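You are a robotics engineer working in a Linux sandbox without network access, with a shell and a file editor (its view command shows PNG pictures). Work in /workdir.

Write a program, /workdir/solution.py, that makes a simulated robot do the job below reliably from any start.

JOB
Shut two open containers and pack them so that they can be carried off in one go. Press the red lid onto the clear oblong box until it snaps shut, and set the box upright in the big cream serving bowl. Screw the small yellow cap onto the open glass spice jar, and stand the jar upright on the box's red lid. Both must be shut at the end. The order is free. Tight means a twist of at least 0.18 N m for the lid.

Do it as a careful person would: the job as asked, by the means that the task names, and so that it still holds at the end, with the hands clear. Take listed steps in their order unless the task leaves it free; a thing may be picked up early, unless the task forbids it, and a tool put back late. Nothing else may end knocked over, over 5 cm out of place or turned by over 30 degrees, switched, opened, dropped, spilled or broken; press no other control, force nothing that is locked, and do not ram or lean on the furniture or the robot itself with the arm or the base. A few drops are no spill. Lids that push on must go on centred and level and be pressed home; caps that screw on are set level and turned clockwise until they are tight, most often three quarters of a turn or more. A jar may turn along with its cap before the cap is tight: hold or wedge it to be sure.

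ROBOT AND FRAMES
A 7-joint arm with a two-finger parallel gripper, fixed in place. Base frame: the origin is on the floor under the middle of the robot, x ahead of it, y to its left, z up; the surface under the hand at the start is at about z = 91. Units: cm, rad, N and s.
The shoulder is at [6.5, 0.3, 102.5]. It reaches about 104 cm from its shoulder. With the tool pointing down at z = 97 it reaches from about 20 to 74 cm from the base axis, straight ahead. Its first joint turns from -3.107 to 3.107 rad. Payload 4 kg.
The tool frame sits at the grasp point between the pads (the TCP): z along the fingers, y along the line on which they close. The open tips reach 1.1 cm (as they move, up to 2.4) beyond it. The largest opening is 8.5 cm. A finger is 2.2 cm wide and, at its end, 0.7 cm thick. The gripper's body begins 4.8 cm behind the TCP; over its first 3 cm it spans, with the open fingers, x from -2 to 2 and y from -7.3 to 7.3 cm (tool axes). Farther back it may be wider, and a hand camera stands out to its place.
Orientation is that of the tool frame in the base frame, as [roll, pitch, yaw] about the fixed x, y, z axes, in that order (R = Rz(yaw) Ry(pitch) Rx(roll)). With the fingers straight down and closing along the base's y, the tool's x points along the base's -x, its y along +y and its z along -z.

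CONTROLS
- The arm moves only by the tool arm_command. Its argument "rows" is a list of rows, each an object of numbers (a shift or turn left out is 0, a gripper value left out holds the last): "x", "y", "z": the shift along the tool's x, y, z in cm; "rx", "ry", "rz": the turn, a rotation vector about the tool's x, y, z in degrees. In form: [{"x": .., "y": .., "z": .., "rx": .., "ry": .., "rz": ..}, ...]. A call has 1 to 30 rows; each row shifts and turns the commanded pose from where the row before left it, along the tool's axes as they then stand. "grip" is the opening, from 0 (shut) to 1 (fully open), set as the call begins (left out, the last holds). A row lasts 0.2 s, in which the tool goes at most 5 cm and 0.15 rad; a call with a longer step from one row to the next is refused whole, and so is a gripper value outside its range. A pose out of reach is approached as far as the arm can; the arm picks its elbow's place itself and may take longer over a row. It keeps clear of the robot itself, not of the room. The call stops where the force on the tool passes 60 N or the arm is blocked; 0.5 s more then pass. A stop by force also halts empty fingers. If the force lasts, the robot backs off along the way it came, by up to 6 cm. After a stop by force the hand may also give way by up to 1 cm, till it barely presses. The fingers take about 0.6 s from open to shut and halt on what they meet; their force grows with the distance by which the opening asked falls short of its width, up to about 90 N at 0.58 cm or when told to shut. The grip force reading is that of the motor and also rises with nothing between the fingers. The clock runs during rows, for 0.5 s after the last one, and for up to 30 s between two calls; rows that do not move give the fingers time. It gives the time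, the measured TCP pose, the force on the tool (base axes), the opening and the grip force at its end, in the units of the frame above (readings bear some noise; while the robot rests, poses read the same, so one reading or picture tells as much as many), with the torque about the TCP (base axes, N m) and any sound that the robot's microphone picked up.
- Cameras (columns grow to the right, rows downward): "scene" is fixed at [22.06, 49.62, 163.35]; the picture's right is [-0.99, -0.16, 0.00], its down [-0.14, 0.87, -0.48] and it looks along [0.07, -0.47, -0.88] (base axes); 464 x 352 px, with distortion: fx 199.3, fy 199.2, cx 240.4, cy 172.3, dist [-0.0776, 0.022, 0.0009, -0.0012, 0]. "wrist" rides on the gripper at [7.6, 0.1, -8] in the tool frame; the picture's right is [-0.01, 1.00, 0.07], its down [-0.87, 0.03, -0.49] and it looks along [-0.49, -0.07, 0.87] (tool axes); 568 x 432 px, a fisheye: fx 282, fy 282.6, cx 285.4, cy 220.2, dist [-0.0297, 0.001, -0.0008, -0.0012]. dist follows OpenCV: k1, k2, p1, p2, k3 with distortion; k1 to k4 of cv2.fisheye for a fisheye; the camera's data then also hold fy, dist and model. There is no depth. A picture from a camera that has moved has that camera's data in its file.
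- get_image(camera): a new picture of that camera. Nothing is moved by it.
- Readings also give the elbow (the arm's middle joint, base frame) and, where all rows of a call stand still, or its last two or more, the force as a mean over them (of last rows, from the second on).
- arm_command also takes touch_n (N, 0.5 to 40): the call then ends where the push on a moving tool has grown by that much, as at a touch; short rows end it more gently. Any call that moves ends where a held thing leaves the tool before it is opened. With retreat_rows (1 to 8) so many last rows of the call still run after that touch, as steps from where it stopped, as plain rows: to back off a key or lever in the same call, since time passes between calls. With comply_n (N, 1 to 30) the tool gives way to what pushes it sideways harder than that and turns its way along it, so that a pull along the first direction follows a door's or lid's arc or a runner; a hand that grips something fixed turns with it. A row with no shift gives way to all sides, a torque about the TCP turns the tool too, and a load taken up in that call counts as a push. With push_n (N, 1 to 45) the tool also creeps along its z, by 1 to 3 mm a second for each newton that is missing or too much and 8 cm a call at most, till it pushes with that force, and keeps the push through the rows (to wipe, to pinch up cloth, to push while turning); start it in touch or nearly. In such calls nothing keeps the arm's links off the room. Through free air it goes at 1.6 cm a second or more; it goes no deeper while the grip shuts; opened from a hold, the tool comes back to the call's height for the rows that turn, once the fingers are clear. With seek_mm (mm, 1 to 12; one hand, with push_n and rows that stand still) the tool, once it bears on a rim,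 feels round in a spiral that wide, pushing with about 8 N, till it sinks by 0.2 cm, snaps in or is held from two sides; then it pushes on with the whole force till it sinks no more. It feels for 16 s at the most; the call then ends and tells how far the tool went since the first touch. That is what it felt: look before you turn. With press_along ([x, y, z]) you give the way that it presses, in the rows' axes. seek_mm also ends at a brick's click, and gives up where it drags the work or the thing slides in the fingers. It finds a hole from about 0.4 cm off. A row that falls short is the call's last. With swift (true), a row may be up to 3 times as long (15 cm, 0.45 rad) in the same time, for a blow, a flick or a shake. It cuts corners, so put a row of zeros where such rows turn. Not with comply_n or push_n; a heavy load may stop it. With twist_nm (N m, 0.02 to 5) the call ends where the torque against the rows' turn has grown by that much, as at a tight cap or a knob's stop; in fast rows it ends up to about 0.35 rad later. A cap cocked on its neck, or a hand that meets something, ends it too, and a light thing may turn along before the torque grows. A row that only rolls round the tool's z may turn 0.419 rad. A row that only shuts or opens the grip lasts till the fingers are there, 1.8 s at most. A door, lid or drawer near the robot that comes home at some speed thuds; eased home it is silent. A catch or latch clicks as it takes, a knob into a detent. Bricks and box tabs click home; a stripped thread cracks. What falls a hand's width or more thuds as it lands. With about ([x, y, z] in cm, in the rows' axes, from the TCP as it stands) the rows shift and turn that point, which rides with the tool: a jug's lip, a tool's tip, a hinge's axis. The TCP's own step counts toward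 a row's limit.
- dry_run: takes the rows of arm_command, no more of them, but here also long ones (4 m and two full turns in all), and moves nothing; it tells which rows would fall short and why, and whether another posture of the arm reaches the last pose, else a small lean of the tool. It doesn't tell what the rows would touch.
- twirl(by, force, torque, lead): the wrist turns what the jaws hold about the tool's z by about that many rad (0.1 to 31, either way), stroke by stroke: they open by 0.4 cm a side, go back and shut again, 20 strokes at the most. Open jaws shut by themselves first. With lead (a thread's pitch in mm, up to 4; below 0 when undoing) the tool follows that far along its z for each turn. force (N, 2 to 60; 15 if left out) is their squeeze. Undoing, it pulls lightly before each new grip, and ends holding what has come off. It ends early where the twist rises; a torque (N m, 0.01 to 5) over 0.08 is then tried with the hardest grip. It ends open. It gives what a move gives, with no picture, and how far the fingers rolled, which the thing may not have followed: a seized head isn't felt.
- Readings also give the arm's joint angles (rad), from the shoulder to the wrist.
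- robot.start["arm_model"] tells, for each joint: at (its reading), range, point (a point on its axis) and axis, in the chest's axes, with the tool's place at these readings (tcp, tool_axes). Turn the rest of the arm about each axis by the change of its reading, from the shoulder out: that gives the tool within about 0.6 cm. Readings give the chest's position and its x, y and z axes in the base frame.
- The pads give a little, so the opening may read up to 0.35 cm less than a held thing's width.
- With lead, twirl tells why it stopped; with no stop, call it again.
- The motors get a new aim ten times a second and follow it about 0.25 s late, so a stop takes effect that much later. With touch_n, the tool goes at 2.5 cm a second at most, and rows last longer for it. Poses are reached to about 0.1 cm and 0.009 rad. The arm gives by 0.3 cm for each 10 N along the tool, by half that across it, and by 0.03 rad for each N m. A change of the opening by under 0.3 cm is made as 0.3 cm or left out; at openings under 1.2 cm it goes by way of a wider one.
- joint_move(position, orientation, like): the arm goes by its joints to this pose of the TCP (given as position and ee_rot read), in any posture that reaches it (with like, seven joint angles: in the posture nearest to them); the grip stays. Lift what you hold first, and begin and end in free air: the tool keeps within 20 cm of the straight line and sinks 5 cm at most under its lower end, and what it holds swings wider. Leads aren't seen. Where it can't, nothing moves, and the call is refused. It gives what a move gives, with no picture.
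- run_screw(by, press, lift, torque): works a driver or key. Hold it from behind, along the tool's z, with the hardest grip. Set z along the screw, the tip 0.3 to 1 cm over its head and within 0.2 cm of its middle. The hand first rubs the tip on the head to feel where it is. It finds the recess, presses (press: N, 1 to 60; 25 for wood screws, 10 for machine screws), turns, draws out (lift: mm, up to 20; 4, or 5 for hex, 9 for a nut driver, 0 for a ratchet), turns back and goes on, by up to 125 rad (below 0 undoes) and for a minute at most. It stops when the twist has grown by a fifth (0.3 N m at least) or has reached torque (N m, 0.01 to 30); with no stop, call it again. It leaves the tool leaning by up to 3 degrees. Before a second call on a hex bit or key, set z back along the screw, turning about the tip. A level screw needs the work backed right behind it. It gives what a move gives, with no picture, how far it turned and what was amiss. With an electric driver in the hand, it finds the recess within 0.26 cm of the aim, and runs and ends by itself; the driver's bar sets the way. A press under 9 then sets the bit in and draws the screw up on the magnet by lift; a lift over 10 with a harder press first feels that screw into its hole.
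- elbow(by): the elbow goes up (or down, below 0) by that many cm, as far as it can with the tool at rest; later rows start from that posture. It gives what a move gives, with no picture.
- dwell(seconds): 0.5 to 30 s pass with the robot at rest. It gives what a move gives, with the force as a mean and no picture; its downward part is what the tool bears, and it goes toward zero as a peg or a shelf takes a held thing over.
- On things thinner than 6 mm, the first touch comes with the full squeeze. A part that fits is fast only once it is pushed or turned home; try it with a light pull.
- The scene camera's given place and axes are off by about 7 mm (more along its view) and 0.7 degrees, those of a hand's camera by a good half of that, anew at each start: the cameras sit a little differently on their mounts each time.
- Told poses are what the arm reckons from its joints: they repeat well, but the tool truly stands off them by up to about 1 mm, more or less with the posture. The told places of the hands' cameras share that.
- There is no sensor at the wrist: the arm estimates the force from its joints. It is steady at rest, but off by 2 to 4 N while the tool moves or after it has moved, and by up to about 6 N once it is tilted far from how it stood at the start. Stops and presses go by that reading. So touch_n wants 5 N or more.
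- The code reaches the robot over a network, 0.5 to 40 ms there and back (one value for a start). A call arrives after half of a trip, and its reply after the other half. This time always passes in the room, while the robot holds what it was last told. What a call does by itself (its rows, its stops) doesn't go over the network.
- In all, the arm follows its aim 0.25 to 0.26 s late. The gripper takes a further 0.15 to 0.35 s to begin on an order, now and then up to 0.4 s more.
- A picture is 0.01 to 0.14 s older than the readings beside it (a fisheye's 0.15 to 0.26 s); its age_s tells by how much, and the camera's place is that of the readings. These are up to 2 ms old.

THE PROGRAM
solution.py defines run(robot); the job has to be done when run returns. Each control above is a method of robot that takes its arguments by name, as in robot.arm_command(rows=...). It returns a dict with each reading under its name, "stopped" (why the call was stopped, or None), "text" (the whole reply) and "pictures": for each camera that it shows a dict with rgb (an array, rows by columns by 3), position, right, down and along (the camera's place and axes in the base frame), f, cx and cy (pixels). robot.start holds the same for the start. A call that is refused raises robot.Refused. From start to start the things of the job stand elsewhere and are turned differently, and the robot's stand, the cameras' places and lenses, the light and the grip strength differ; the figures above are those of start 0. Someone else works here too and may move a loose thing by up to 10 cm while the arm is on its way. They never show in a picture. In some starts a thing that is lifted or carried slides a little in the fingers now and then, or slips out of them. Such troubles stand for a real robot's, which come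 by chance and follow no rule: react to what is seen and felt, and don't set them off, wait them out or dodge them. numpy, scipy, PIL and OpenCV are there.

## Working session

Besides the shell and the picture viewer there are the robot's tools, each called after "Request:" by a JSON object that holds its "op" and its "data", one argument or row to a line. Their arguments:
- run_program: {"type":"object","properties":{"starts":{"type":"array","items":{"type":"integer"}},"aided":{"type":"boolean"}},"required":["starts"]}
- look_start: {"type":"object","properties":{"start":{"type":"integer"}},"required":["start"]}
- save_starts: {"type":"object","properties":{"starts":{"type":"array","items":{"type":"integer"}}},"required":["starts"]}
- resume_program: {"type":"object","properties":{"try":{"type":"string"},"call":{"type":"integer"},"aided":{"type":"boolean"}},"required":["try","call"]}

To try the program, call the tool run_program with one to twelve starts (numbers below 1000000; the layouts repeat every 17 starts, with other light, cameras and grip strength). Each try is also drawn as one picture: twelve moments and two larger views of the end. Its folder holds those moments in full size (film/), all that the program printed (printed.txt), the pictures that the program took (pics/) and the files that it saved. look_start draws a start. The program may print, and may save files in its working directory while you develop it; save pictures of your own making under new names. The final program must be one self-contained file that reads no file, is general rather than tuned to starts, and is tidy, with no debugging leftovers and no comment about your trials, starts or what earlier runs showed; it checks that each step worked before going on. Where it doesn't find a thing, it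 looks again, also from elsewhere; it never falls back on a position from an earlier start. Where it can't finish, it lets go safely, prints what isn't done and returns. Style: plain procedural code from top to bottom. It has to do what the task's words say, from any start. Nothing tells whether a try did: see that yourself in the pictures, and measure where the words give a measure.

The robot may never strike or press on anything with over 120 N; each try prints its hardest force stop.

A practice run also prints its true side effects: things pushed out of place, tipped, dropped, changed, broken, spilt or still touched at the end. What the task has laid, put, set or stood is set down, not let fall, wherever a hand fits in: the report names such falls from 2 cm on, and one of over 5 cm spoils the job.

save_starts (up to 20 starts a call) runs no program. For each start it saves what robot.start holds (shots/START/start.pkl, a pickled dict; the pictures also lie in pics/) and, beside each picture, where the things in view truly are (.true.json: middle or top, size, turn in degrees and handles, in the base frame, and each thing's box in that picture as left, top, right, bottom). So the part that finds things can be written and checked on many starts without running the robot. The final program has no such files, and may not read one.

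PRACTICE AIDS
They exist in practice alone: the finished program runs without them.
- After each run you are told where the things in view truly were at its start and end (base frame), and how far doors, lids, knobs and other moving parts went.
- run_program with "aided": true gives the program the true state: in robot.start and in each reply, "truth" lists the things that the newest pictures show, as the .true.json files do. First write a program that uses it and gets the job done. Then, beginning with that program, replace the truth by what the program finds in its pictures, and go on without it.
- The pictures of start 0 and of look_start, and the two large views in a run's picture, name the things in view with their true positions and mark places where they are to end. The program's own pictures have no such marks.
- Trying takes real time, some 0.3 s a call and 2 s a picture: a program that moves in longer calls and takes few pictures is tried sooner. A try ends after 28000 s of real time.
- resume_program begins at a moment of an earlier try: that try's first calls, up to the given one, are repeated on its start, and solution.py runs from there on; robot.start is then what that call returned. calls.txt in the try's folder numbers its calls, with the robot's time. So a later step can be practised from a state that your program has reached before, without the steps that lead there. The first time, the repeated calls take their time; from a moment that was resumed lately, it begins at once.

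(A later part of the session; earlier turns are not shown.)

Request:
{"op": "run_program", "data": {
  "starts": [39,40,41,42,43,44,45,46,47,48,49,50],
  "aided": true
}}

```text
start 39: the program ran to its end; ended at 707 s after 316 calls; force stops 0; side effects: none; picture: runs/060_start39/film.png
truly, at the start (base frame, cm): food box middle [54.8, 5.7, 94.8], turned -145.0 degrees; serving bowl top [50.1, -36.2, 92.6], turned 98.0 degrees; cumin jar middle [64.6, -15.3, 96.8], turned 79.0 degrees; lid middle [51.0, 25.7, 93.6], turned -66.0 degrees; pepper mill head middle [71.4, 13.6, 106.1], turned to 0.0 degrees (shut 0.0, open 360.0); pepper mill middle [71.4, 13.6, 97.7], turned -105.0 degrees
truly, at the end (base frame, cm): food box middle [50.1, -36.2, 97.2], turned 150.0 degrees; cumin jar middle [50.1, -36.3, 105.6], turned -123.0 degrees; lid middle [50.1, -36.2, 100.1], turned -30.0 degrees; lid middle [50.1, -36.4, 110.0], turned 33.0 degrees; serving bowl middle [50.1, -36.2, 96.8], turned 98.0 degrees
truly, parts that move: pepper mill head turns from 0 (shut) to 360 (open) degrees: 0 at the start, 0 to 0 on the way, 0 at the end; kitchen scale tare button slides from 0 (shut) to 2 (open) mm: -0 at the start, -0 to -0 on the way, -0 at the end; citrus press lever turns from 143 (shut) to 0 (open) degrees: -0 at the start, -0 to -0 on the way, -0 at the end
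CHECK twist 0.55 stopped in row 28: the torque grew 
   SLID lid [ 0.17 -1.21  6.96] tilt 0 t 481.1 w 0.99
TROUBLE shut_box stopped in row 4: the held thing left the tool; the commanded pose is now the measured one
Done.
end t 706.5 pictures 65 cpu 62

start 40: the program ran to its end; ended at 675 s after 310 calls; force stops 0; side effects: none; picture: runs/060_start40/film.png
truly, at the start (base frame, cm): food box middle [60.1, -0.6, 93.2], turned 87.0 degrees; serving bowl top [55.8, -30.0, 91.0], turned -6.0 degrees; cumin jar middle [47.3, 7.7, 95.2], turned 43.0 degrees; lid middle [59.5, 26.0, 92.0], turned -55.0 degrees; serving bowl middle [55.8, -30.0, 95.2], turned -6.0 degrees; lid middle [48.4, -12.1, 91.1], turned -80.0 degrees
truly, at the end (base frame, cm): food box middle [55.8, -30.1, 95.7], turned -30.0 degrees; cumin jar middle [55.8, -29.9, 104.0], turned -168.0 degrees; lid middle [55.8, -30.0, 98.6], turned -30.0 degrees; lid middle [55.8, -29.8, 108.5], turned 128.0 degrees; serving bowl middle [55.8, -30.0, 95.2], turned -6.0 degrees
truly, parts that move: pepper mill head turns from 0 (shut) to 360 (open) degrees: 0 at the start, 0 to 0 on the way, 0 at the end; citrus press lever turns from 143 (shut) to 0 (open) degrees: -0 at the start, -0 to -0 on the way, -0 at the end
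CHECK hidden cap
CHECK twist 0.55 stopped in row 16: the torque grew 
Done.
end t 674.7 pictures 63 cpu 55

start 41: the program ran to its end; ended at 1195 s after 576 calls; force stops 0; side effects: cumin jar tipped; cumin jar was dropped, not set down; picture: runs/060_start41/film.png
truly, at the start (base frame, cm): food box middle [44.4, 3.2, 93.2], turned 88.0 degrees; serving bowl top [47.3, -36.0, 91.0], turned 167.0 degrees; cumin jar middle [77.8, -8.2, 95.2], turned 39.0 degrees; lid middle [46.7, 23.1, 92.0], turned -78.0 degrees; lid middle [44.8, -13.4, 91.1], turned -125.0 degrees; serving bowl middle [47.3, -36.0, 95.2], turned 167.0 degrees; salt shaker middle [66.9, 6.3, 94.6], turned -140.0 degrees; pepper mill head middle [66.5, 19.1, 104.5], turned to 0.0 degrees (shut 0.0, open 360.0); pepper mill middle [66.5, 19.1, 96.1], turned -97.0 degrees
truly, at the end (base frame, cm): food box middle [47.2, -35.8, 95.6], turned 135.0 degrees; cumin jar middle [70.9, -8.0, 92.3], turned -85.0 degrees; lid middle [47.3, -35.8, 98.5], turned -45.0 degrees; peeled avocado half middle [85.2, -24.5, 92.1]; lid middle [75.4, -7.6, 92.3], turned 95.0 degrees; peeled avocado half middle [89.7, -21.6, 94.2]; peeled avocado half middle [88.6, -17.8, 92.1]; green chilli piece middle [91.2, -26.7, 94.6]; tomato piece middle [91.6, -25.7, 94.6]; avocado chunk middle [89.6, -26.0, 92.8]; tomato piece middle [91.9, -27.1, 95.2]; tomato piece middle [92.4, -24.3, 94.7]; tomato piece middle [91.1, -28.2, 94.6]; tomato piece middle [93.3, -25.8, 94.9]; green chilli piece middle [92.4, -28.8, 95.2]; citrus press lever middle [96.1, -7.6, 103.2], turned to -0.0 degrees (shut 143.0, open 0.0)
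truly, parts that move: pepper mill head turns from 0 (shut) to 360 (open) degrees: 0 at the start, 0 to 0 on the way, 0 at the end; citrus press lever turns from 143 (shut) to 0 (open) degrees: -0 at the start, -0 to -0 on the way, -0 at the end
 11.46] F [1.1, 0.1, 1.9] Mz 0.05 w 3.92 q7 -4 [-0.   -0.01] ('jar', [63.0, -9.0, 95.2], 23.0, 0) ('cap', [63.0, -9.0, 99.9], 100.0,
CHECK twist 0.55 stopped in row 4: the torque grew  
   SLID lid [-0.96  6.01  5.08] tilt 42 t 555.6 w 0.91
TROUBLE shut_box stopped in row 7: the held thing left the tool; the commanded pose is now the measured one
   SLID lid [-0.34  0.05  0.58] tilt 41 t 557.1 w 1.01
CHECK tilted lid [52.53  1.46 94.73] 42 {'name': 'lid', 'centre': [52.0, 1.5, 94.0], 'size': [17.0, 9.8, 1.7], 'yaw': -98.0, 'tilt': 41, 'foot_top_z': [90.2, 97.9]}
TROUBLE lost sight of lid {'name': 'lid', 'centre': [52.0, 1.5, 94.0], 'size': [17.0, 9.8, 1.7], 'yaw': -98.0, 'tilt': 41, 'foot_top_z': [90.2, 97.9]}
CHECK tilted lid [52.53  1.44 94.51] 42 {'name': 'lid', 'centre': [52.0, 1.5, 94.0], 'size': [17.0, 9.8, 1.7], 'yaw': -98.0, 'tilt': 41, 'foot_top_z': [90.2, 97.9]}
TROUBLE shut_box the arm fell short of its aim
TROUBLE lost sight of lid {'name': 'lid', 'centre': [52.0, 1.5, 94.0], 'size': [17.0, 9.8, 1.7], 'yaw': -98.0, 'tilt': 41, 'foot_top_z': [90.2, 97.9]}
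TROUBLE lost sight of lid {'name': 'lid', 'centre': [52.0, 1.5, 94.0], 'size': [17.0, 9.8, 1.7], 'yaw': -98.0, 'tilt': 41, 'foot_top_z': [90.2, 97.9]}
CHECK tilted lid [52.55  1.57 94.87] 45 {'name': 'lid', 'centre': [52.0, 1.5, 94.0], 'size': [17.0, 9.8, 1.7], 'yaw': -98.0, 'tilt': 41, 'foot_top_z': [90.2, 97.9]}
CHECK tilted lid [51.22  1.61 92.64] 164 {'name': 'lid', 'centre': [52.0, 1.5, 94.0], 'size': [17.0, 9.8, 1.7], 'yaw': -98.0, 'tilt': 41, 'foot_top_z': [90.2, 97.9]}
   SLID lid [-10.16  26.49  -7.99] tilt 0 t 810.8 w 0.0
   SLID lid [ 1.35  0.01 -2.6 ] tilt 0 t 817.0 w 0.0
TROUBLE lost sight of lid {'name': 'lid', 'centre': [52.6, 1.7, 92.0], 'size': [17.0, 9.8, 1.7], 'yaw': -88.0, 'tilt': 0, 'foot_top_z': [91.2, 92.9]}
CHECK False box truly moved
   SLID cap [ 1.04 -3.83 22.03] tilt 90 t 1060.1 w 3.95
TROUBLE stow_jar stopped in row 6: the held thing left the tool; the commanded pose is now the measured one
TROUBLE lost sight of cap {'name': 'lid', 'centre': [75.4, -7.6, 92.3], 'size': [3.9, 3.9, 1.8], 'yaw': 95.0, 'tilt': 90, 'foot_top_z': [90.2, 94.4]}
TROUBLE lost sight of cap {'name': 'lid', 'centre': [75.4, -7.6, 92.3], 'size': [3.9, 3.9, 1.8], 'yaw': 95.0, 'tilt': 90, 'foot_top_z': [90.2, 94.4]}
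TROUBLE lost sight of cap {'name': 'lid', 'centre': [75.4, -7.6, 92.3], 'size': [3.9, 3.9, 1.8], 'yaw': 95.0, 'tilt': 90, 'foot_top_z': [90.2, 94.4]}
end t 1194.7 pictures 148 cpu 120

start 42: the program ran to its end; ended at 686 s after 321 calls; force stops 0; side effects: none; picture: runs/060_start42/film.png
truly, at the start (base frame, cm): food box middle [54.9, 5.1, 94.7], turned 122.0 degrees; cumin jar middle [72.9, -4.1, 96.6], turned -131.0 degrees; lid middle [55.3, 24.8, 93.5], turned -90.0 degrees
truly, at the end (base frame, cm): food box middle [53.6, -28.8, 97.0], turned 151.0 degrees; cumin jar middle [53.8, -28.8, 105.4], turned -16.0 degrees; lid middle [53.6, -28.8, 100.0], turned 151.0 degrees; lid middle [53.8, -28.8, 109.9], turned 63.0 degrees; serving bowl middle [53.7, -28.8, 96.6], turned -19.0 degrees
truly, parts that move: pepper mill head turns from 0 (shut) to 360 (open) degrees: 0 at the start, 0 to 0 on the way, 0 at the end; citrus press lever turns from 143 (shut) to 0 (open) degrees: -0 at the start, -0 to -0 on the way, -0 at the end
CHECK twist 0.55 no stop 
CHECK twist 0.48 stopped in row 5: the torque grew  
Done.
end t 686.0 pictures 63 cpu 56

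start 43: the program ran to its end; ended at 692 s after 304 calls; force stops 0; side effects: none; picture: runs/060_start43/film.png
truly, at the start (base frame, cm): food box middle [46.9, 2.5, 93.8], turned -9.0 degrees; serving bowl top [47.3, -48.8, 91.6], turned 81.0 degrees; cumin jar middle [60.3, -8.0, 95.8], turned -126.0 degrees; lid middle [48.0, 18.8, 92.6], turned -92.0 degrees; lid middle [49.2, -19.8, 91.7], turned -122.0 degrees; serving bowl middle [47.3, -48.8, 95.8], turned 81.0 degrees
truly, at the end (base frame, cm): cumin jar middle [47.3, -48.9, 104.6], turned 22.0 degrees; lid middle [47.2, -48.8, 99.1], turned 74.0 degrees; lid middle [47.3, -48.9, 109.0], turned 86.0 degrees; serving bowl middle [47.3, -48.8, 95.8], turned 81.0 degrees
truly, parts that move: pepper mill head turns from 0 (shut) to 360 (open) degrees: 0 at the start, 0 to 0 on the way, 0 at the end; citrus press lever turns from 143 (shut) to 0 (open) degrees: -0 at the start, -0 to -0 on the way, -0 at the end; kitchen scale tare button slides from 0 (shut) to 2 (open) mm: -0 at the start, -0 to -0 on the way, -0 at the end
CHECK twist 0.55 stopped in row 17: the torque grew 
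CHECK level 3.221782725212376
CHECK level 4.388670866974278
Done.
end t 691.8 pictures 63 cpu 64

start 44: the program ran to its end; ended at 667 s after 301 calls; force stops 0; side effects: none; picture: runs/060_start44/film.png
truly, at the start (base frame, cm): food box middle [64.8, -10.9, 93.6], turned 175.0 degrees; serving bowl top [58.4, -37.2, 91.4], turned -97.0 degrees; cumin jar middle [50.2, -4.4, 95.6], turned 64.0 degrees; lid middle [53.7, 17.7, 92.4], turned -64.0 degrees; pepper mill head middle [65.3, 7.3, 104.9], turned to 0.0 degrees (shut 0.0, open 360.0); lid middle [48.6, -18.3, 91.5], turned -56.0 degrees; pepper mill middle [65.3, 7.3, 96.6], turned -73.0 degrees; salt shaker middle [73.4, -0.5, 95.0], turned -121.0 degrees
truly, at the end (base frame, cm): food box middle [51.9, 4.3, 95.1], turned -94.0 degrees; serving bowl top [58.4, -37.2, 91.4], turned -97.0 degrees; cumin jar middle [51.4, -7.3, 95.6], turned -120.0 degrees; lid middle [53.7, 17.8, 92.4], turned -64.0 degrees; citrus press lever middle [94.4, -20.5, 103.6], turned to -0.0 degrees (shut 143.0, open 0.0); peeled avocado half middle [86.7, -33.8, 94.6]; peeled avocado half middle [86.0, -29.9, 92.5]; peeled avocado half middle [81.9, -36.2, 92.5]; serving bowl middle [58.4, -37.2, 95.6], turned -97.0 degrees; tomato piece middle [89.1, -36.8, 95.1]; tomato piece middle [88.2, -38.1, 95.0]; green chilli piece middle [87.7, -39.0, 95.0]; avocado chunk middle [86.1, -38.1, 93.3]; tomato piece middle [88.3, -39.5, 95.6]; tomato piece middle [91.8, -33.5, 94.9]; tomato piece middle [90.6, -35.6, 94.7]
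truly, parts that move: pepper mill head turns from 0 (shut) to 360 (open) degrees: 0 at the start, 0 to 0 on the way, 0 at the end; citrus press lever turns from 143 (shut) to 0 (open) degrees: -0 at the start, -0 to -0 on the way, -0 at the end
CHECK twist 0.55 no stop 
CHECK twist 0.48 no stop 
CHECK twist 0.42 no stop 
CHECK twist 0.38 no stop 
   SLID box [ 0.36 -0.   -0.04] tilt 13 t 497.4 w 0.73
TROUBLE tighten something is in the hand's way
TROUBLE lost sight of box {'name': 'food box', 'centre': [51.9, 4.3, 95.1], 'size': [16.2, 9.0, 6.1], 'yaw': -94.0, 'tilt': 12, 'foot_top_z': [90.2, 100.0]}
TROUBLE lost sight of box {'name': 'food box', 'centre': [51.9, 4.3, 95.1], 'size': [16.2, 9.0, 6.1], 'yaw': -94.0, 'tilt': 12, 'foot_top_z': [90.2, 100.0]}
TROUBLE lost sight of box {'name': 'food box', 'centre': [51.9, 4.3, 95.1], 'size': [16.2, 9.0, 6.1], 'yaw': -94.0, 'tilt': 12, 'foot_top_z': [90.2, 100.0]}
TROUBLE gave up (dev)
end t 667.1 pictures 69 cpu 59

start 45: the program ran to its end; ended at 688 s after 314 calls; force stops 0; side effects: none; picture: runs/060_start45/film.png
truly, at the start (base frame, cm): food box middle [53.8, 12.4, 93.2], turned 17.0 degrees; serving bowl top [60.0, -31.8, 91.0], turned -79.0 degrees; cumin jar middle [78.0, -8.5, 95.2], turned -99.0 degrees; lid middle [57.8, 32.8, 92.0], turned -88.0 degrees; lid middle [55.6, -5.8, 91.1], turned -128.0 degrees; pepper mill head middle [68.4, 18.9, 104.5], turned to 0.0 degrees (shut 0.0, open 360.0); serving bowl middle [60.0, -31.8, 95.2], turned -79.0 degrees; pepper mill middle [68.4, 18.9, 96.1], turned -42.0 degrees; salt shaker middle [79.5, 11.2, 94.6], turned -91.0 degrees
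truly, at the end (base frame, cm): food box middle [59.9, -31.8, 95.7], turned 1.0 degrees; cumin jar middle [60.0, -31.7, 104.0], turned 25.0 degrees; lid middle [59.9, -31.8, 98.6], turned -179.0 degrees; lid middle [60.1, -31.7, 108.5], turned 116.0 degrees; serving bowl middle [60.0, -31.8, 95.2], turned -79.0 degrees
truly, parts that move: pepper mill head turns from 0 (shut) to 360 (open) degrees: 0 at the start, 0 to 0 on the way, 0 at the end; citrus press lever turns from 143 (shut) to 0 (open) degrees: -0 at the start, -0 to -0 on the way, -0 at the end
CHECK twist 0.55 stopped in row 6: the torque grew  
Done.
end t 688.4 pictures 62 cpu 54

start 46: the program ran to its end; ended at 693 s after 322 calls; force stops 0; side effects: none; picture: runs/060_start46/film.png
truly, at the start (base frame, cm): food box middle [55.0, 0.2, 93.8], turned 23.0 degrees; cumin jar middle [72.7, -15.8, 95.8], turned 95.0 degrees; lid middle [61.4, 20.5, 92.6], turned -120.0 degrees
truly, at the end (base frame, cm): food box middle [50.8, -44.4, 96.2], turned 0.0 degrees; cumin jar middle [51.0, -44.4, 104.6], turned -135.0 degrees; lid middle [50.9, -44.5, 99.1], turned 180.0 degrees; lid middle [51.0, -44.4, 109.0], turned 156.0 degrees; serving bowl middle [50.9, -44.4, 95.8], turned -107.0 degrees
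truly, parts that move: pepper mill head turns from 0 (shut) to 360 (open) degrees: 0 at the start, 0 to 0 on the way, 0 at the end; citrus press lever turns from 143 (shut) to 0 (open) degrees: -0 at the start, -0 to -0 on the way, -0 at the end
   SLID cap [-0.09 -0.06 -0.36] tilt 43 t 429.1 w 3.89
CHECK twist 0.55 stopped in row 12: the torque grew 
   SLID cap [-0.15  0.07  0.21] tilt 0 t 664.8 w 4.28
Done.
end t 693.0 pictures 63 cpu 54

start 47: the program ran to its end; ended at 652 s after 302 calls; force stops 0; side effects: none; picture: runs/060_start47/film.png
truly, at the start (base frame, cm): food box middle [63.1, 1.2, 93.0], turned -13.0 degrees; serving bowl top [54.7, -30.8, 90.8], turned -1.0 degrees; cumin jar middle [49.7, -0.8, 95.0], turned -105.0 degrees; lid middle [61.8, 21.9, 91.9], turned -68.0 degrees; serving bowl middle [54.7, -30.8, 95.0], turned -1.0 degrees; lid middle [58.4, -13.6, 90.9], turned -129.0 degrees
truly, at the end (base frame, cm): food box middle [54.6, -30.7, 95.4], turned -31.0 degrees; cumin jar middle [54.8, -30.8, 103.8], turned 67.0 degrees; lid middle [54.6, -30.7, 98.3], turned -31.0 degrees; lid middle [54.9, -30.8, 108.2], turned 28.0 degrees; serving bowl middle [54.7, -30.8, 95.0], turned -1.0 degrees
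truly, parts that move: pepper mill head turns from 0 (shut) to 360 (open) degrees: 0 at the start, 0 to 0 on the way, 0 at the end; citrus press lever turns from 143 (shut) to 0 (open) degrees: -0 at the start, -0 to -0 on the way, -0 at the end
  CHECK cap touch t 218.4 [49.42 -0.86 12.61] F [-0.2, 1.6, 1.8] Mz -0.06 w 3.88 q7 -1 [-0.    0.01] ('jar', [49.4, -0.7, 95.0], -105.0, 0) ('cap', [49.5, -0.8, 100.9], 1
  CHECK cap touch t 230.6 [49.39 -0.71 11.48] F [-1.3, 0.5, 2.5] Mz -0.02 w 3.88 q7 -1 [-0. -0.] ('jar', [49.5, -0.7, 95.0], -105.0, 0) ('cap', [49.5, -0.7, 99.8], 126.0,
CHECK twist 0.55 stopped in row 14: the torque grew 
Done.
end t 652.2 pictures 60 cpu 51

start 48: the program ran to its end; ended at 737 s after 330 calls; force stops 0; side effects: none; picture: runs/060_start48/film.png
truly, at the start (base frame, cm): food box middle [49.2, 3.4, 94.4], turned 76.0 degrees; serving bowl top [48.8, -48.8, 92.1], turned -131.0 degrees; cumin jar middle [67.2, -20.8, 96.3], turned -180.0 degrees; lid middle [56.2, 22.1, 93.2], turned -142.0 degrees; serving bowl middle [48.8, -48.8, 96.3], turned -131.0 degrees; lid middle [52.6, -13.9, 92.2], turned -116.0 degrees; salt shaker middle [69.2, -2.0, 95.7], turned -92.0 degrees
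truly, at the end (base frame, cm): food box middle [48.6, -48.8, 96.8], turned 32.0 degrees; cumin jar middle [48.8, -48.8, 105.2], turned -23.0 degrees; lid middle [48.7, -48.8, 99.7], turned -148.0 degrees; lid middle [48.9, -48.8, 109.6], turned 41.0 degrees; serving bowl middle [48.8, -48.8, 96.3], turned -131.0 degrees
truly, parts that move: pepper mill head turns from 0 (shut) to 360 (open) degrees: 0 at the start, 0 to 0 on the way, 0 at the end; citrus press lever turns from 143 (shut) to 0 (open) degrees: -0 at the start, -0 to -0 on the way, -0 at the end; kitchen scale tare button slides from 0 (shut) to 2 (open) mm: -0 at the start, -0 to -0 on the way, -0 at the end
CHECK True jar truly moved
TROUBLE lost sight of jar {'name': 'cumin jar', 'centre': [58.7, -25.3, 96.3], 'size': [4.3, 4.3, 10.0], 'yaw': 165.0, 'tilt': 0, 'foot_top_z': [91.3, 101.3]}
CHECK twist 0.55 stopped in row 3: the torque grew  
Done.
end t 737.0 pictures 75 cpu 59

start 49: the program ran to its end; ended at 725 s after 330 calls; force stops 0; side effects: none; picture: runs/060_start49/film.png
truly, at the start (base frame, cm): food box middle [51.1, 8.9, 93.9], turned -161.0 degrees; serving bowl top [53.2, -31.2, 91.7], turned 71.0 degrees; cumin jar middle [79.6, -5.7, 95.9], turned 114.0 degrees; lid middle [49.9, 34.0, 92.7], turned -47.0 degrees; pepper mill head middle [64.8, 20.5, 105.2], turned to 0.0 degrees (shut 0.0, open 360.0); pepper mill middle [64.8, 20.5, 96.8], turned -122.0 degrees
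truly, at the end (base frame, cm): food box middle [52.9, -31.2, 96.3], turned 150.0 degrees; cumin jar middle [53.1, -31.1, 104.7], turned -78.0 degrees; lid middle [53.0, -31.2, 99.3], turned -30.0 degrees; lid middle [53.3, -31.1, 109.2], turned 172.0 degrees; serving bowl middle [53.2, -31.2, 95.9], turned 71.0 degrees
truly, parts that move: pepper mill head turns from 0 (shut) to 360 (open) degrees: 0 at the start, 0 to 0 on the way, 0 at the end; citrus press lever turns from 143 (shut) to 0 (open) degrees: -0 at the start, -0 to -0 on the way, -0 at the end
CHECK twist 0.55 stopped in row 21: the torque grew 
CHECK False box truly moved
Done.
end t 725.4 pictures 67 cpu 59

start 50: the program ran to its end; ended at 970 s after 449 calls; force stops 1, the hardest at 62 N; side effects: none; picture: runs/060_start50/film.png
truly, at the start (base frame, cm): food box middle [72.0, 3.9, 93.9], turned 149.0 degrees; serving bowl top [50.4, -24.5, 91.7], turned -77.0 degrees; cumin jar middle [71.7, -23.2, 95.9], turned -83.0 degrees; lid middle [52.9, 27.9, 92.8], turned -42.0 degrees; pepper mill head middle [66.5, 22.5, 105.2], turned to 0.0 degrees (shut 0.0, open 360.0); pepper mill middle [66.5, 22.5, 96.9], turned -96.0 degrees; lid middle [47.6, -1.4, 91.8], turned -97.0 degrees; potato masher middle [74.9, 37.3, 93.9], turned 104.0 degrees; salt shaker middle [78.2, 15.8, 95.3], turned -99.0 degrees
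truly, at the end (base frame, cm): food box middle [50.2, -24.6, 96.4], turned 149.0 degrees; cumin jar middle [50.3, -24.5, 104.7], turned 62.0 degrees; lid middle [50.3, -24.5, 99.3], turned -31.0 degrees; lid middle [50.4, -24.4, 109.2], turned 0.0 degrees; serving bowl middle [50.4, -24.5, 95.9], turned -77.0 degrees
truly, parts that move: pepper mill head turns from 0 (shut) to 360 (open) degrees: 0 at the start, 0 to 0 on the way, 0 at the end; kitchen scale tare button slides from 0 (shut) to 2 (open) mm: -0 at the start, -0 to -0 on the way, -0 at the end; citrus press lever turns from 143 (shut) to 0 (open) degrees: -0 at the start, -0 to -0 on the way, -0 at the end
   SLID cap [ 0.01  0.01 -0.23] tilt 3 t 249.0 w 3.88
CHECK twist 0.55 no stop 
CHECK twist 0.48 no stop 
CHECK twist 0.42 no stop 
   SLID cap [-2.28  1.35  8.31] tilt 0 t 563.2 w 3.6
TROUBLE tighten stopped in row 8: the held thing left the tool; the commanded pose is now the measured one
CHECK twist 0.55 no stop 
   MOVED box [53.9, 8.3, 94.4] 132.0 -> [52.4, 7.7, 94.2] 132.0 4 t 650.1 tcp [ 49.92   4.1  101.51]
CHECK twist 0.48 stopped in row 2: the force on the 
CHECK twist 0.42 stopped in row 29: the torque grew 
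   SLID lid [-0.02  0.01  0.29] tilt 4 t 771.3 w 1.2
   SLID cap [-5.9  -0.81  9.73] tilt 0 t 900.7 w 4.07
TROUBLE stow_jar stopped in row 8: the held thing left the tool; the commanded pose is now the measured one
Done.
end t 970.0 pictures 80 cpu 75
```

```bash
cd /workdir; F="grep -v tumbled\|spot\|CHECK.tilted"; $F runs/060_start44/log.txt | sed -n '/choose wedging/,$p' | cut -c1-215 | head -44
```

```text
   choose wedging [47.8, 6.6, 47.9, 3.5, 8.1, 14.4, 8.1, 1.0]
   choose wedging [47.8, 6.6, 47.9, 3.5, 8.1, 14.4, 8.1, 1.0]
 #35 refine share 1.00 cap [ 50.15  -4.41 100.99] err [-0.15  0.11 -0.01 -0.  ] [ 0.    0.   -0.03  0.02] tilt 0
   gripped cap 3.87 3.87 17.1
 #36 refine share 0.86 box [ 64.81 -10.78  96.68] err [-0.   -0.12 -0.02  1.01] [ 0.    0.   -0.06  0.09] tilt 0
  wedged t 365.3 [65.3  -6.4  10.54] F [-4.3, 2.0, 40.3] Mz 0.05 w 3.87 q7 -71 [0.32 0.16] ('box', [64.9, -10.7, 93.9], 175.0, 4) ('jar', [64.9, -9.7, 96.2], 176.0, 39) ('cap', [65.1, -6.9, 99.7], 105.0, 39) 
CHECK twist 0.55 no stop 
  twisted t 373.4 [65.15 -6.4  10.5 ] F [-5.7, 2.1, 39.1] Mz 0.22 w 3.87 q7 -96 [ 0.31 -0.18] ('box', [64.9, -10.7, 93.9], 174.0, 4) ('jar', [65.1, -9.7, 96.2], 153.0, 39) ('cap', [65.3, -7.0, 99.6], 68.0, 39) 
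  wedged t 379.6 [65.31 -6.44 10.49] F [-4.4, 1.6, 40.3] Mz 0.03 w 3.87 q7 -72 [0.31 0.16] ('box', [64.6, -10.7, 93.9], 170.0, 4) ('jar', [64.9, -9.8, 96.2], 176.0, 39) ('cap', [65.1, -7.0, 99.6], 105.0, 39) 
CHECK twist 0.48 no stop 
  twisted t 386.6 [65.16 -6.55 10.41] F [-5.4, 2.5, 39.1] Mz 0.34 w 3.87 q7 -96 [ 0.3  -0.18] ('box', [64.7, -10.8, 93.8], 166.0, 2) ('jar', [65.1, -9.9, 96.1], 153.0, 39) ('cap', [65.3, -7.1, 99.6], 68.0, 39) 
  wedged t 392.8 [65.3  -6.41 10.34] F [-6.1, 2.8, 39.5] Mz -0.08 w 3.87 q7 -72 [0.32 0.14] ('box', [64.1, -10.5, 93.8], 160.0, 2) ('jar', [65.0, -9.8, 96.1], 175.0, 39) ('cap', [65.2, -7.0, 99.5], 105.0, 39) 
CHECK twist 0.42 no stop 
  twisted t 403.3 [65.33 -6.42 10.11] F [-5.8, 3.1, 36.2] Mz 0.42 w 3.87 q7 -97 [ 0.32 -0.2 ] ('box', [64.6, -10.4, 93.6], 148.0, 0) ('jar', [65.4, -9.9, 95.9], 153.0, 41) ('cap', [65.5, -7.0, 99.3], 67.0, 40) 
  wedged t 409.6 [65.37 -6.4  10.09] F [-7.9, 3.5, 40.0] Mz 0.14 w 3.87 q7 -72 [0.33 0.15] ('box', [64.0, -10.2, 93.6], 145.0, 0) ('jar', [65.0, -9.9, 95.9], 176.0, 41) ('cap', [65.2, -7.0, 99.2], 105.0, 41) 
CHECK twist 0.38 no stop 
  twisted t 416.1 [65.45 -6.42  9.42] F [-0.8, 0.7, 29.8] Mz 0.33 w 3.87 q7 -98 [ 0.32 -0.2 ] ('box', [64.4, -10.5, 93.6], 132.0, 0) ('jar', [65.3, -10.4, 95.7], 155.0, 48) ('cap', [65.6, -7.1, 98.6], 64.0, 48) 
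  down t 434.9 [50.49 -7.1  11.03] F [0.2, -1.2, 1.6] Mz 0.24 w 3.87 q7 -4 [-0.34 -0.  ] ('jar', [50.6, -7.1, 95.8], -120.0, 7) ('cap', [50.0, -7.0, 100.2], 165.0, 7) stopped in row 18: the force on the tool chan
  released t 437.1 [51.47 -7.48 13.77] F [0.1, -0.4, -0.4] Mz 0.03 w 6.05 q7 -4 [-0.34 -0.  ] ('jar', [51.4, -7.3, 95.6], -120.0, 0) ('cap', [51.4, -7.3, 100.1], 165.0, 0) 
 #38 refine share 1.00 cap [ 51.42  -7.33 100.98] err [-0.03  0.03 -0.02  0.  ] [ 0.    0.   -0.   -0.02] tilt 0
  touch cap 10.38 t 461.1 [51.46 -7.32 12.72] F [0.1, -0.6, 3.0] Mz 0.1 w 0.0 q7 -3 [ 0. -0.] ('jar', [51.4, -7.3, 95.6], -120.0, 0) ('cap', [51.4, -7.3, 100.1], 165.0, 0) stopped in row 24: the force on the tool ch
 #40 refine share 1.00 box [63.83 -9.98 96.68] err [ 0.07  0.04 -0.02  0.22] [ 0.    0.   -0.03 -0.02] tilt 0
   choose wedging [236.9, 67.5, 237.0, 68.6, 134.2, 158.7, 134.1, 158.7]
   choose box [0.2, 1.8, 7.4, 0.1, 0.4, 1.5, 1.2, 1.3, 2.6, 1.3, 2.9, 8.3]
 #41 refine share 0.83 box [63.66 -9.93 96.68] err [ 0.21  0.14 -0.02  0.07] [0.   0.   0.15 0.  ] tilt 0
   gripped box 0.77 0.79 28.6
   SLID box [ 0.36 -0.   -0.04] tilt 13 t 497.4 w 0.73
TROUBLE tighten something is in the hand's way
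  trouble t 498.2 [49.54  7.08  8.24] F [-3.5, -6.5, 20.0] Mz -0.09 w 0.73 q7 30 [0.   0.01] ('box', [52.3, 4.3, 95.2], -140.0, 11) 
  down t 511.4 [47.9   4.28  7.86] F [-1.6, -1.9, 3.7] Mz 0.01 w 0.84 q7 77 [0.01 0.02] ('box', [52.0, 4.3, 95.2], -95.0, 13) stopped in row 7: the force on the tool chang
  released t 514.3 [47.75  4.31 11.35] F [-0.6, 0.7, -1.0] Mz 0.01 w 2.99 q7 77 [0.01 0.01] ('box', [51.9, 4.3, 95.1], -94.0, 12) 
 #43 refine share 1.00 cap [ 51.44  -7.34 101.01] err [0.01 0.06 0.01 0.  ] [ 0.    0.   -0.02  0.  ] tilt 0
  touch cap 10.35 t 547.0 [51.46 -7.31 12.69] F [-0.3, -0.1, 1.9] Mz 0.04 w 0.0 q7 -5 [ 0.   -0.01] ('jar', [51.4, -7.3, 95.6], -120.0, 0) ('cap', [51.4, -7.3, 100.1], 165.0, 0) stopped in row 25: the force on the t
TROUBLE lost sight of box {'name': 'food box', 'centre': [51.9, 4.3, 95.1], 'size': [16.2, 9.0, 6.1], 'yaw': -94.0, 'tilt': 12, 'foot_top_z': [90.2, 100.0]}
TROUBLE lost sight of box {'name': 'food box', 'centre': [51.9, 4.3, 95.1], 'size': [16.2, 9.0, 6.1], 'yaw': -94.0, 'tilt': 12, 'foot_top_z': [90.2, 100.0]}
TROUBLE lost sight of box {'name': 'food box', 'centre': [51.9, 4.3, 95.1], 'size': [16.2, 9.0, 6.1], 'yaw': -94.0, 'tilt': 12, 'foot_top_z': [90.2, 100.0]}
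TROUBLE gave up (dev)
```

```bash
cd /workdir && grep "wedg\|twisted" runs/060_start50/log.txt runs/060_start42/log.txt runs/058_start35/log.txt -h | cut -c1-205; grep -B4 -A6 "CHECK True jar" runs/060_start48/log.txt | cut -c1-150
```

```text
   choose wedging [0.1, 0.1, 0.1, 0.1, 0.2, 0.2, 0.4, 0.3]
   choose wedging [0.1, 0.1, 0.1, 0.1, 0.2, 0.2, 0.4, 0.3]
  wedged t 451.0 [54.14 12.06 10.67] F [-3.3, 1.8, 39.9] Mz 0.1 w 3.88 q7 77 [-0.14 -0.15] ('box', [53.9, 8.0, 94.2], 179.0, 4) ('jar', [54.0, 9.0, 96.5], -123.0, 39) ('cap', [53.9, 11.8, 100.0], -179.0, 3
  twisted t 459.1 [53.83 12.25 10.61] F [-3.8, 1.9, 37.9] Mz 0.27 w 3.88 q7 48 [-0.13  0.18] ('box', [54.0, 8.2, 94.2], 174.0, 3) ('jar', [54.2, 9.2, 96.5], -152.0, 39) ('cap', [54.1, 12.0, 99.9], 158.0, 3
  wedged t 465.4 [54.17 12.05 10.53] F [-4.1, 0.5, 41.1] Mz 0.12 w 3.88 q7 77 [-0.14 -0.15] ('box', [53.5, 8.1, 94.1], 168.0, 2) ('jar', [54.0, 9.0, 96.4], -124.0, 39) ('cap', [54.0, 11.8, 99.8], -179.0, 3
  twisted t 475.1 [54.01 12.24 10.27] F [-2.7, -0.3, 32.3] Mz 0.46 w 3.88 q7 47 [-0.14  0.19] ('box', [54.0, 8.4, 94.0], 152.0, 0) ('jar', [54.4, 9.1, 96.2], -153.0, 40) ('cap', [54.3, 12.0, 99.6], 158.0, 
  wedged t 481.3 [54.24 12.14 10.25] F [-5.0, 3.2, 40.5] Mz -0.07 w 3.88 q7 76 [-0.16 -0.15] ('box', [53.4, 8.4, 94.0], 150.0, 0) ('jar', [54.1, 8.9, 96.2], -124.0, 41) ('cap', [54.0, 11.9, 99.6], -179.0, 
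  twisted t 488.6 [54.12 12.18  9.75] F [1.3, 1.6, 28.1] Mz 0.42 w 3.88 q7 46 [-0.15  0.21] ('box', [53.9, 8.1, 94.0], 141.0, 0) ('jar', [54.5, 8.7, 96.0], -156.0, 47) ('cap', [54.4, 11.9, 99.1], 159.0, 46
   choose wedging [56.1, 2.1, 55.9, 3.6, 1.3, 15.4, 1.3, 5.5]
   choose wedging [56.1, 2.1, 55.9, 3.6, 1.3, 15.4, 1.3, 5.5]
   choose wedging [57.2, 2.3, 57.0, 3.6, 1.3, 15.5, 1.3, 5.6]
   choose wedging [57.2, 2.3, 57.0, 3.6, 1.3, 15.5, 1.3, 5.6]
  wedged t 640.2 [50.34  4.94 10.56] F [-6.3, 0.2, 38.6] Mz 0.05 w 3.88 q7 -101 [-0.32 -0.18] ('box', [53.4, 8.2, 94.3], 139.0, 6) ('jar', [52.8, 7.4, 96.6], 81.0, 40) ('cap', [50.9, 5.2, 99.9], 6.0, 41) 
  twisted t 649.2 [50.98  4.56 10.53] F [2.3, -3.7, 36.6] Mz 0.14 w 3.88 q7 -118 [-0.36  0.13] ('box', [53.9, 8.3, 94.4], 132.0, 7) ('jar', [53.4, 7.2, 96.6], 46.0, 42) ('cap', [51.3, 5.1, 99.9], -22.0, 42
  wedged t 655.4 [50.3   4.93 10.83] F [-6.9, -1.0, 39.3] Mz 0.16 w 3.88 q7 -101 [-0.32 -0.18] ('box', [53.3, 8.2, 94.0], 130.0, 1) ('jar', [52.7, 7.4, 96.8], 81.0, 40) ('cap', [50.8, 5.2, 100.2], 6.0, 41)
  twisted t 656.2 [50.34  4.81 10.48] F [0.1, -2.2, -1.1] Mz 0.13 w 3.88 q7 -101 [-0.32 -0.18] ('box', [53.4, 8.1, 94.2], 128.0, 5) ('jar', [52.7, 7.3, 96.5], 80.0, 41) ('cap', [50.8, 5.1, 99.9], 5.0, 41) 
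  wedged t 660.1 [50.33  4.91 10.24] F [-5.7, -0.9, 39.9] Mz 0.18 w 3.88 q7 -100 [-0.33 -0.18] ('box', [53.6, 7.7, 94.0], 116.0, 2) ('jar', [52.7, 7.5, 96.3], 77.0, 41) ('cap', [50.9, 5.2, 99.7], 5.0, 41) 
  twisted t 669.5 [50.81  4.71  9.83] F [-0.3, -0.5, -0.4] Mz 0.03 w 3.88 q7 -114 [-0.37  0.14] ('box', [53.9, 7.9, 94.0], 100.0, 0) ('jar', [53.2, 7.6, 96.1], 47.0, 45) ('cap', [51.2, 5.2, 99.3], -21.0, 4
   choose wedging [672.5, 0.1, 671.0, 7.4, 18.9, 34.6, 18.4, 36.0]
   choose wedging [672.5, 0.1, 671.0, 7.4, 18.9, 34.6, 18.4, 36.0]
  wedged t 406.5 [58.59  7.2  10.61] F [-2.7, -0.7, 40.8] Mz 0.14 w 3.89 q7 41 [-0.13 -0.16] ('box', [55.0, 5.2, 94.9], 121.0, 4) ('jar', [55.9, 5.8, 97.2], 79.0, 39) ('cap', [58.2, 7.2, 100.7], 145.0, 39)
  twisted t 414.2 [58.39  7.64 10.54] F [-4.2, -0.2, 40.1] Mz 0.31 w 3.89 q7 12 [-0.13  0.16] ('box', [55.1, 5.2, 94.9], 120.0, 4) ('jar', [55.9, 5.8, 97.2], 46.0, 39) ('cap', [58.3, 7.3, 100.6], 122.0, 39
  wedged t 420.5 [58.64  7.13 10.56] F [-2.6, 0.6, 41.0] Mz 0.11 w 3.89 q7 41 [-0.13 -0.16] ('box', [54.9, 5.4, 94.9], 116.0, 4) ('jar', [55.9, 5.7, 97.2], 79.0, 39) ('cap', [58.3, 7.2, 100.6], 145.0, 39) 
  twisted t 422.3 [58.69  7.16 10.57] F [0.7, -0.5, -0.6] Mz 0.01 w 3.89 q7 38 [-0.13 -0.13] ('box', [55.1, 5.5, 94.8], 114.0, 3) ('jar', [56.0, 5.7, 97.1], 76.0, 39) ('cap', [58.4, 7.2, 100.6], 143.0, 39)
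   choose wedging [2.0, 0.0, 2.0, 3.5, 0.8, 0.2, 0.3, 4.2]
   choose wedging [2.0, 0.0, 2.0, 3.5, 0.8, 0.2, 0.3, 4.2]
  wedged t 424.9 [50.19  2.03 10.72] F [-1.8, 2.7, 41.0] Mz 0.1 w 3.88 q7 51 [-0.13 -0.16] ('box', [47.0, -0.6, 94.1], -49.0, 4) ('jar', [47.8, 0.1, 96.4], 12.0, 39) ('cap', [49.8, 2.0, 99.9], -111.0, 39) 
  twisted t 432.6 [49.92  2.52 10.7 ] F [-4.8, 4.8, 38.5] Mz 0.35 w 3.88 q7 18 [-0.13  0.16] ('box', [47.1, -0.6, 94.1], -50.0, 4) ('jar', [47.8, 0.2, 96.4], -18.0, 40) ('cap', [49.9, 2.1, 99.9], -148.0, 4
  wedged t 439.0 [50.2   1.96 10.66] F [-4.1, 3.6, 41.2] Mz 0.3 w 3.88 q7 51 [-0.13 -0.16] ('box', [46.9, -0.5, 94.1], -54.0, 4) ('jar', [47.8, 0.0, 96.4], 12.0, 40) ('cap', [49.9, 1.9, 99.8], -111.0, 40) 
  twisted t 449.5 [50.13  2.55 10.54] F [-3.7, 6.3, 38.3] Mz 0.28 w 3.88 q7 17 [-0.12  0.17] ('box', [47.2, -0.2, 94.0], -69.0, 2) ('jar', [48.0, 0.2, 96.3], -18.0, 39) ('cap', [50.1, 2.1, 99.7], -149.0, 3
  wedged t 455.9 [50.11  2.03 10.38] F [-3.7, 4.1, 41.0] Mz 0.16 w 3.88 q7 50 [-0.14 -0.15] ('box', [46.8, 0.1, 93.9], -75.0, 0) ('jar', [47.7, 0.0, 96.1], 11.0, 40) ('cap', [49.8, 2.0, 99.5], -111.0, 40) 
  twisted t 457.8 [50.2   2.13 10.37] F [1.0, 1.6, 1.4] Mz 0.17 w 3.88 q7 47 [-0.15 -0.12] ('box', [46.9, 0.1, 93.9], -77.0, 0) ('jar', [47.8, 0.1, 96.1], 8.0, 41) ('cap', [49.9, 2.0, 99.5], -115.0, 40) st
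 #23 refine share 0.95 bowl [ 48.66 -48.93 101.08] err [-0.14 -0.13 -0.22 -0.  ] [ 0.    0.    0.03 -0.07] tilt 0
 #24 refine share 1.00 lid [56.29 22.05 93.98] err [ 0.04 -0.09 -0.02 -0.68] [ 0.15 -0.54  0.06  0.04] tilt 0
 #25 refine share 1.00 box [49.12  3.2  97.38] err [-0.22  0.03 -0.02  0.51] [0.   0.   0.05 0.03] tilt 0
   choose jar [0.2, 0.0, 0.5, 1.0, 5.9, 84.0]
CHECK True jar truly moved
   gripped jar 4.16 4.16 19.5
  down t 177.8 [ 58.06 -24.99   6.39] F [1.4, -1.8, 2.6] Mz -0.14 w 4.16 q7 -5 [ 0.5 -0. ] ('jar', [58.7, -25.4, 96.3], 165.0, 0) stopped in row 13: t
  released t 181.2 [ 54.72 -23.05  12.83] F [2.7, -3.0, 4.4] Mz -0.05 w 7.52 q7 -7 [ 0.5 -0. ] ('jar', [58.7, -25.3, 96.3], 165.0, 0) 
   spot jar 0.49
 #28 refine share 0.38 jar [ 58.2  -26.66 101.33] err [-0.5  -1.36  0.03  0.  ] [0. 0. 0. 0.] tilt 0
TROUBLE lost sight of jar {'name': 'cumin jar', 'centre': [58.7, -25.3, 96.3], 'size': [4.3, 4.3, 10.0], 'yaw': 165.0, 'tilt': 0, 'foot_top_z': [91.3,
```

```bash
cd /workdir && grep "jar" runs/060_start48/log.txt | grep "spot\|refine\|survey\|centred" | cut -c1-120; sed -n '/t 1060/,$p' runs/060_start41/log.txt | grep "spot\|tumbled\|refine" | cut -c1-150;  sed -n '/t 555.6/,/t 817/p' runs/060_start41/log.txt | grep "spot lid\|tumbled\|refine.*lid\|choose\|!!\|touch" | cut -c1-170; cat dev/show.py
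```

```text
 #10 survey jar [ 67.2 -20.8 101. ] err [-0.   0.  -0.3  0. ] [0. 0. 0. 0.] tilt 0
   spot jar 0.54
 #12 refine share 0.77 jar [ 67.36 -20.79 101.  ] err [ 0.16  0.01 -0.3   0.  ] [0. 0. 0. 0.] tilt 0
   spot jar 0.53
 #22 refine share 0.52 jar [ 66.39 -21.75 101.33] err [-0.81 -0.95  0.03  0.  ] [0. 0. 0. 0.] tilt 0
   spot jar 0.49
 #28 refine share 0.38 jar [ 58.2  -26.66 101.33] err [-0.5  -1.36  0.03  0.  ] [0. 0. 0. 0.] tilt 0
   spot jar 0.5
 #40 refine share 0.83 jar [ 58.83 -25.36 101.33] err [ 0.13 -0.06  0.03  0.  ] [0. 0. 0. 0.] tilt 0
 #41 centred jar [ 58.85 -25.32 101.33] err [ 0.03  0.04  0.03 -0.  ] [0. 0. 0. 0.] tilt 0
   spot cap 0.51
   tumbled cap [  78.46  -16.2   106.15 -207.73    0.73  -18.14] 0.14 556
   tumbled cap [ 78.26 -15.88 106.49  87.37  28.16  63.  ] 0.14 578
 #124 refine share 0.33 cap [ 78.65 -16.33 106.99] err [-8.53  3.74 12.59  0.  ] [ 0.    0.   -0.02  0.05] tilt 90
   spot cap 0.66
   tumbled cap [ 84.8  -21.   102.65 118.22   0.41  38.53] 0.45 952
   tumbled cap [ 84.82 -20.98 102.5  102.8   41.64 -25.28] 0.46 963
 #136 refine share 0.28 cap [ 85.17 -21.12 103.49] err [-14.32   8.56   9.09   0.  ] [0.   0.   0.08 0.08] tilt 90
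   spot cap 0.63
   tumbled cap [ 86.01 -20.8  100.69  -2.11   0.71  36.74] 0.35 1184
   tumbled cap [  86.    -20.8   100.71 -197.73   59.19   82.15] 0.35 1203
 #148 refine share 0.31 cap [ 86.1  -20.32 101.53] err [  1.58 -16.55   7.13  -0.  ] [0.   0.   0.14 0.  ] tilt 90
   !! t 555.6 ['stopped in row 7: the held thing left the tool; the commanded pose is now the measured one']
   spot lid 0.79
   tumbled lid [ 52.06   1.44  91.14 -15.08   0.61  98.16] 0.37 9972
   tumbled lid [ 51.85   1.5   94.27  -8.38  44.29 -90.19] 0.52 12690
 #49 refine share 0.99 lid [52.53  1.46 94.73] err [-0.04  0.53 -3.17 -0.57] [-42.44   0.15  -0.01   0.09] tilt 41
   spot lid 0.93
   tumbled lid [ 51.18   1.59  91.91 154.6    0.85 -72.29] 0.48 13901
   tumbled lid [ 51.07   1.62  93.62 169.57  31.59 -87.01] 0.50 14544
 #51 refine share 0.61 lid [51.28  1.56 97.18] err [-0.05  0.72 -0.72 -0.72] [-18.69  -1.14  -0.33  -0.8 ] tilt 41
   spot lid 0.92
   tumbled lid [51.22  1.74 92.13 82.84  0.54  0.01] 0.47 13774
   tumbled lid [51.95  1.56 94.2  -8.48 44.67 90.22] 0.53 15266
 #63 refine share 0.99 lid [52.53  1.44 94.51] err [ 0.02 -0.53 -3.39 -0.51] [41.9  -0.2   0.1   0.05] tilt 41
   choose lid [40.7, 40.7, 44.5, 44.4, 39.2, 39.1]
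   !! t 651.0 ['out of reach, approached as far as the arm can: row 1 (row 1: joint 6 at its end (1 is at the shoulder); short by 0.6 cm and 0.087 rad)']
   !! t 653.0 ['out of reach, approached as far as the arm can: row 4 (row 4: joint 6 at its end (1 is at the shoulder); short by 0.5 cm and 0.087 rad)']
   spot lid 0.92
   tumbled lid [  51.23    1.65   92.13  195.02    0.61 -112.55] 0.47 13743
   tumbled lid [ 51.08   1.67  93.54 171.63  32.49  90.05] 0.50 14383
 #65 refine share 0.58 lid [51.23  1.57 94.5 ] err [ 0.04 -0.77 -3.4  -0.31] [ 6.49 -0.94  0.12 -0.54] tilt 41
   spot lid 0.92
   tumbled lid [ 51.22   1.67  91.69 115.4    0.31 -34.31] 0.48 13783
   tumbled lid [ 51.05   1.62  93.7  170.36  33.07 -87.97] 0.50 14399
 #77 refine share 0.61 lid [51.26  1.59 97.43] err [-0.02  0.74 -0.47 -0.72] [-21.52  -0.81  -0.39  -0.79] tilt 41
   spot lid 0.93
   tumbled lid [51.22  1.63 91.22  8.05  0.87 72.33] 0.48 12767
   tumbled lid [51.96  1.65 94.27 -8.34 45.24 90.  ] 0.51 13988
   spot lid 0.94
   tumbled lid [51.22  1.69 92.16 34.58  0.02 47.26] 0.48 14158
   tumbled lid [ 51.09   1.71  93.7  166.58  30.08 -83.43] 0.50 14733
 #91 refine share 0.81 lid [51.22  1.61 92.64] err [-0.    0.78 -5.26 -0.53] [196.36   0.99  -0.05  -0.49] tilt 41
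   choose lid [3.6, 6.8, 4.0, 1.5, 23.3, 7.3]
   choose lid [6161.3, 6016.7, 1575.9, 1671.4, 372.2, 479.4]
   choose lid [5122.6, 5035.8, 678.3, 650.1, 38.9, 8.0]
   choose lid [4982.1, 4979.3, 646.2, 643.7, 23.7, 8.0]
   choose lid [5020.2, 4985.6, 646.2, 643.7, 23.7, 8.0]
   choose lid [6144.2, 5567.6, 646.2, 684.4, 23.6, 15.0]
   choose lid [4988.3, 5120.4, 646.2, 650.4, 23.6, 14.8]
   choose lid [4981.4, 4991.6, 652.9, 650.5, 30.4, 14.8]
   choose lid [5007.8, 5055.0, 653.6, 666.3, 25.1, 16.5]
   choose lid [5749.1, 5910.4, 1440.0, 1311.7, 282.4, 259.6]
   choose lid [7427.5, 8011.0, 3487.8, 3065.3, 1024.2, 937.3]
   choose lid [9202.4, 9604.1, 5383.1, 4897.8, 1258.5, 1177.9]
   choose lid [8230.4, 7653.4, 3315.5, 4048.9, 1044.1, 1096.5]
import sys, pickle, numpy as np, cv2
out=[]
for a in sys.argv[2:]:
    d,ix=a.split(':'); L=pickle.load(open('/workdir/runs/%s/views.pkl'%d,'rb'))
    for i in ix.split(','):
        im=L[int(i)-1 if int(i)>0 else int(i)]['pic']['rgb'].copy(); cv2.putText(im,d+' #'+i,(5,15),0,.5,(255,255,0),1); out.append(im)
c=int(sys.argv[1])
while len(out)%c: out.append(out[0]*0)
cv2.imwrite('/workdir/dev/show.png',np.vstack([np.hstack(out[i:i+c]) for i in range(0,len(out),c)])[...,::-1])
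```

```bash
cd /workdir && python dev/show.py 3 060_start41:123,124,130 060_start48:21,22,27
```

```text
(no output)
```

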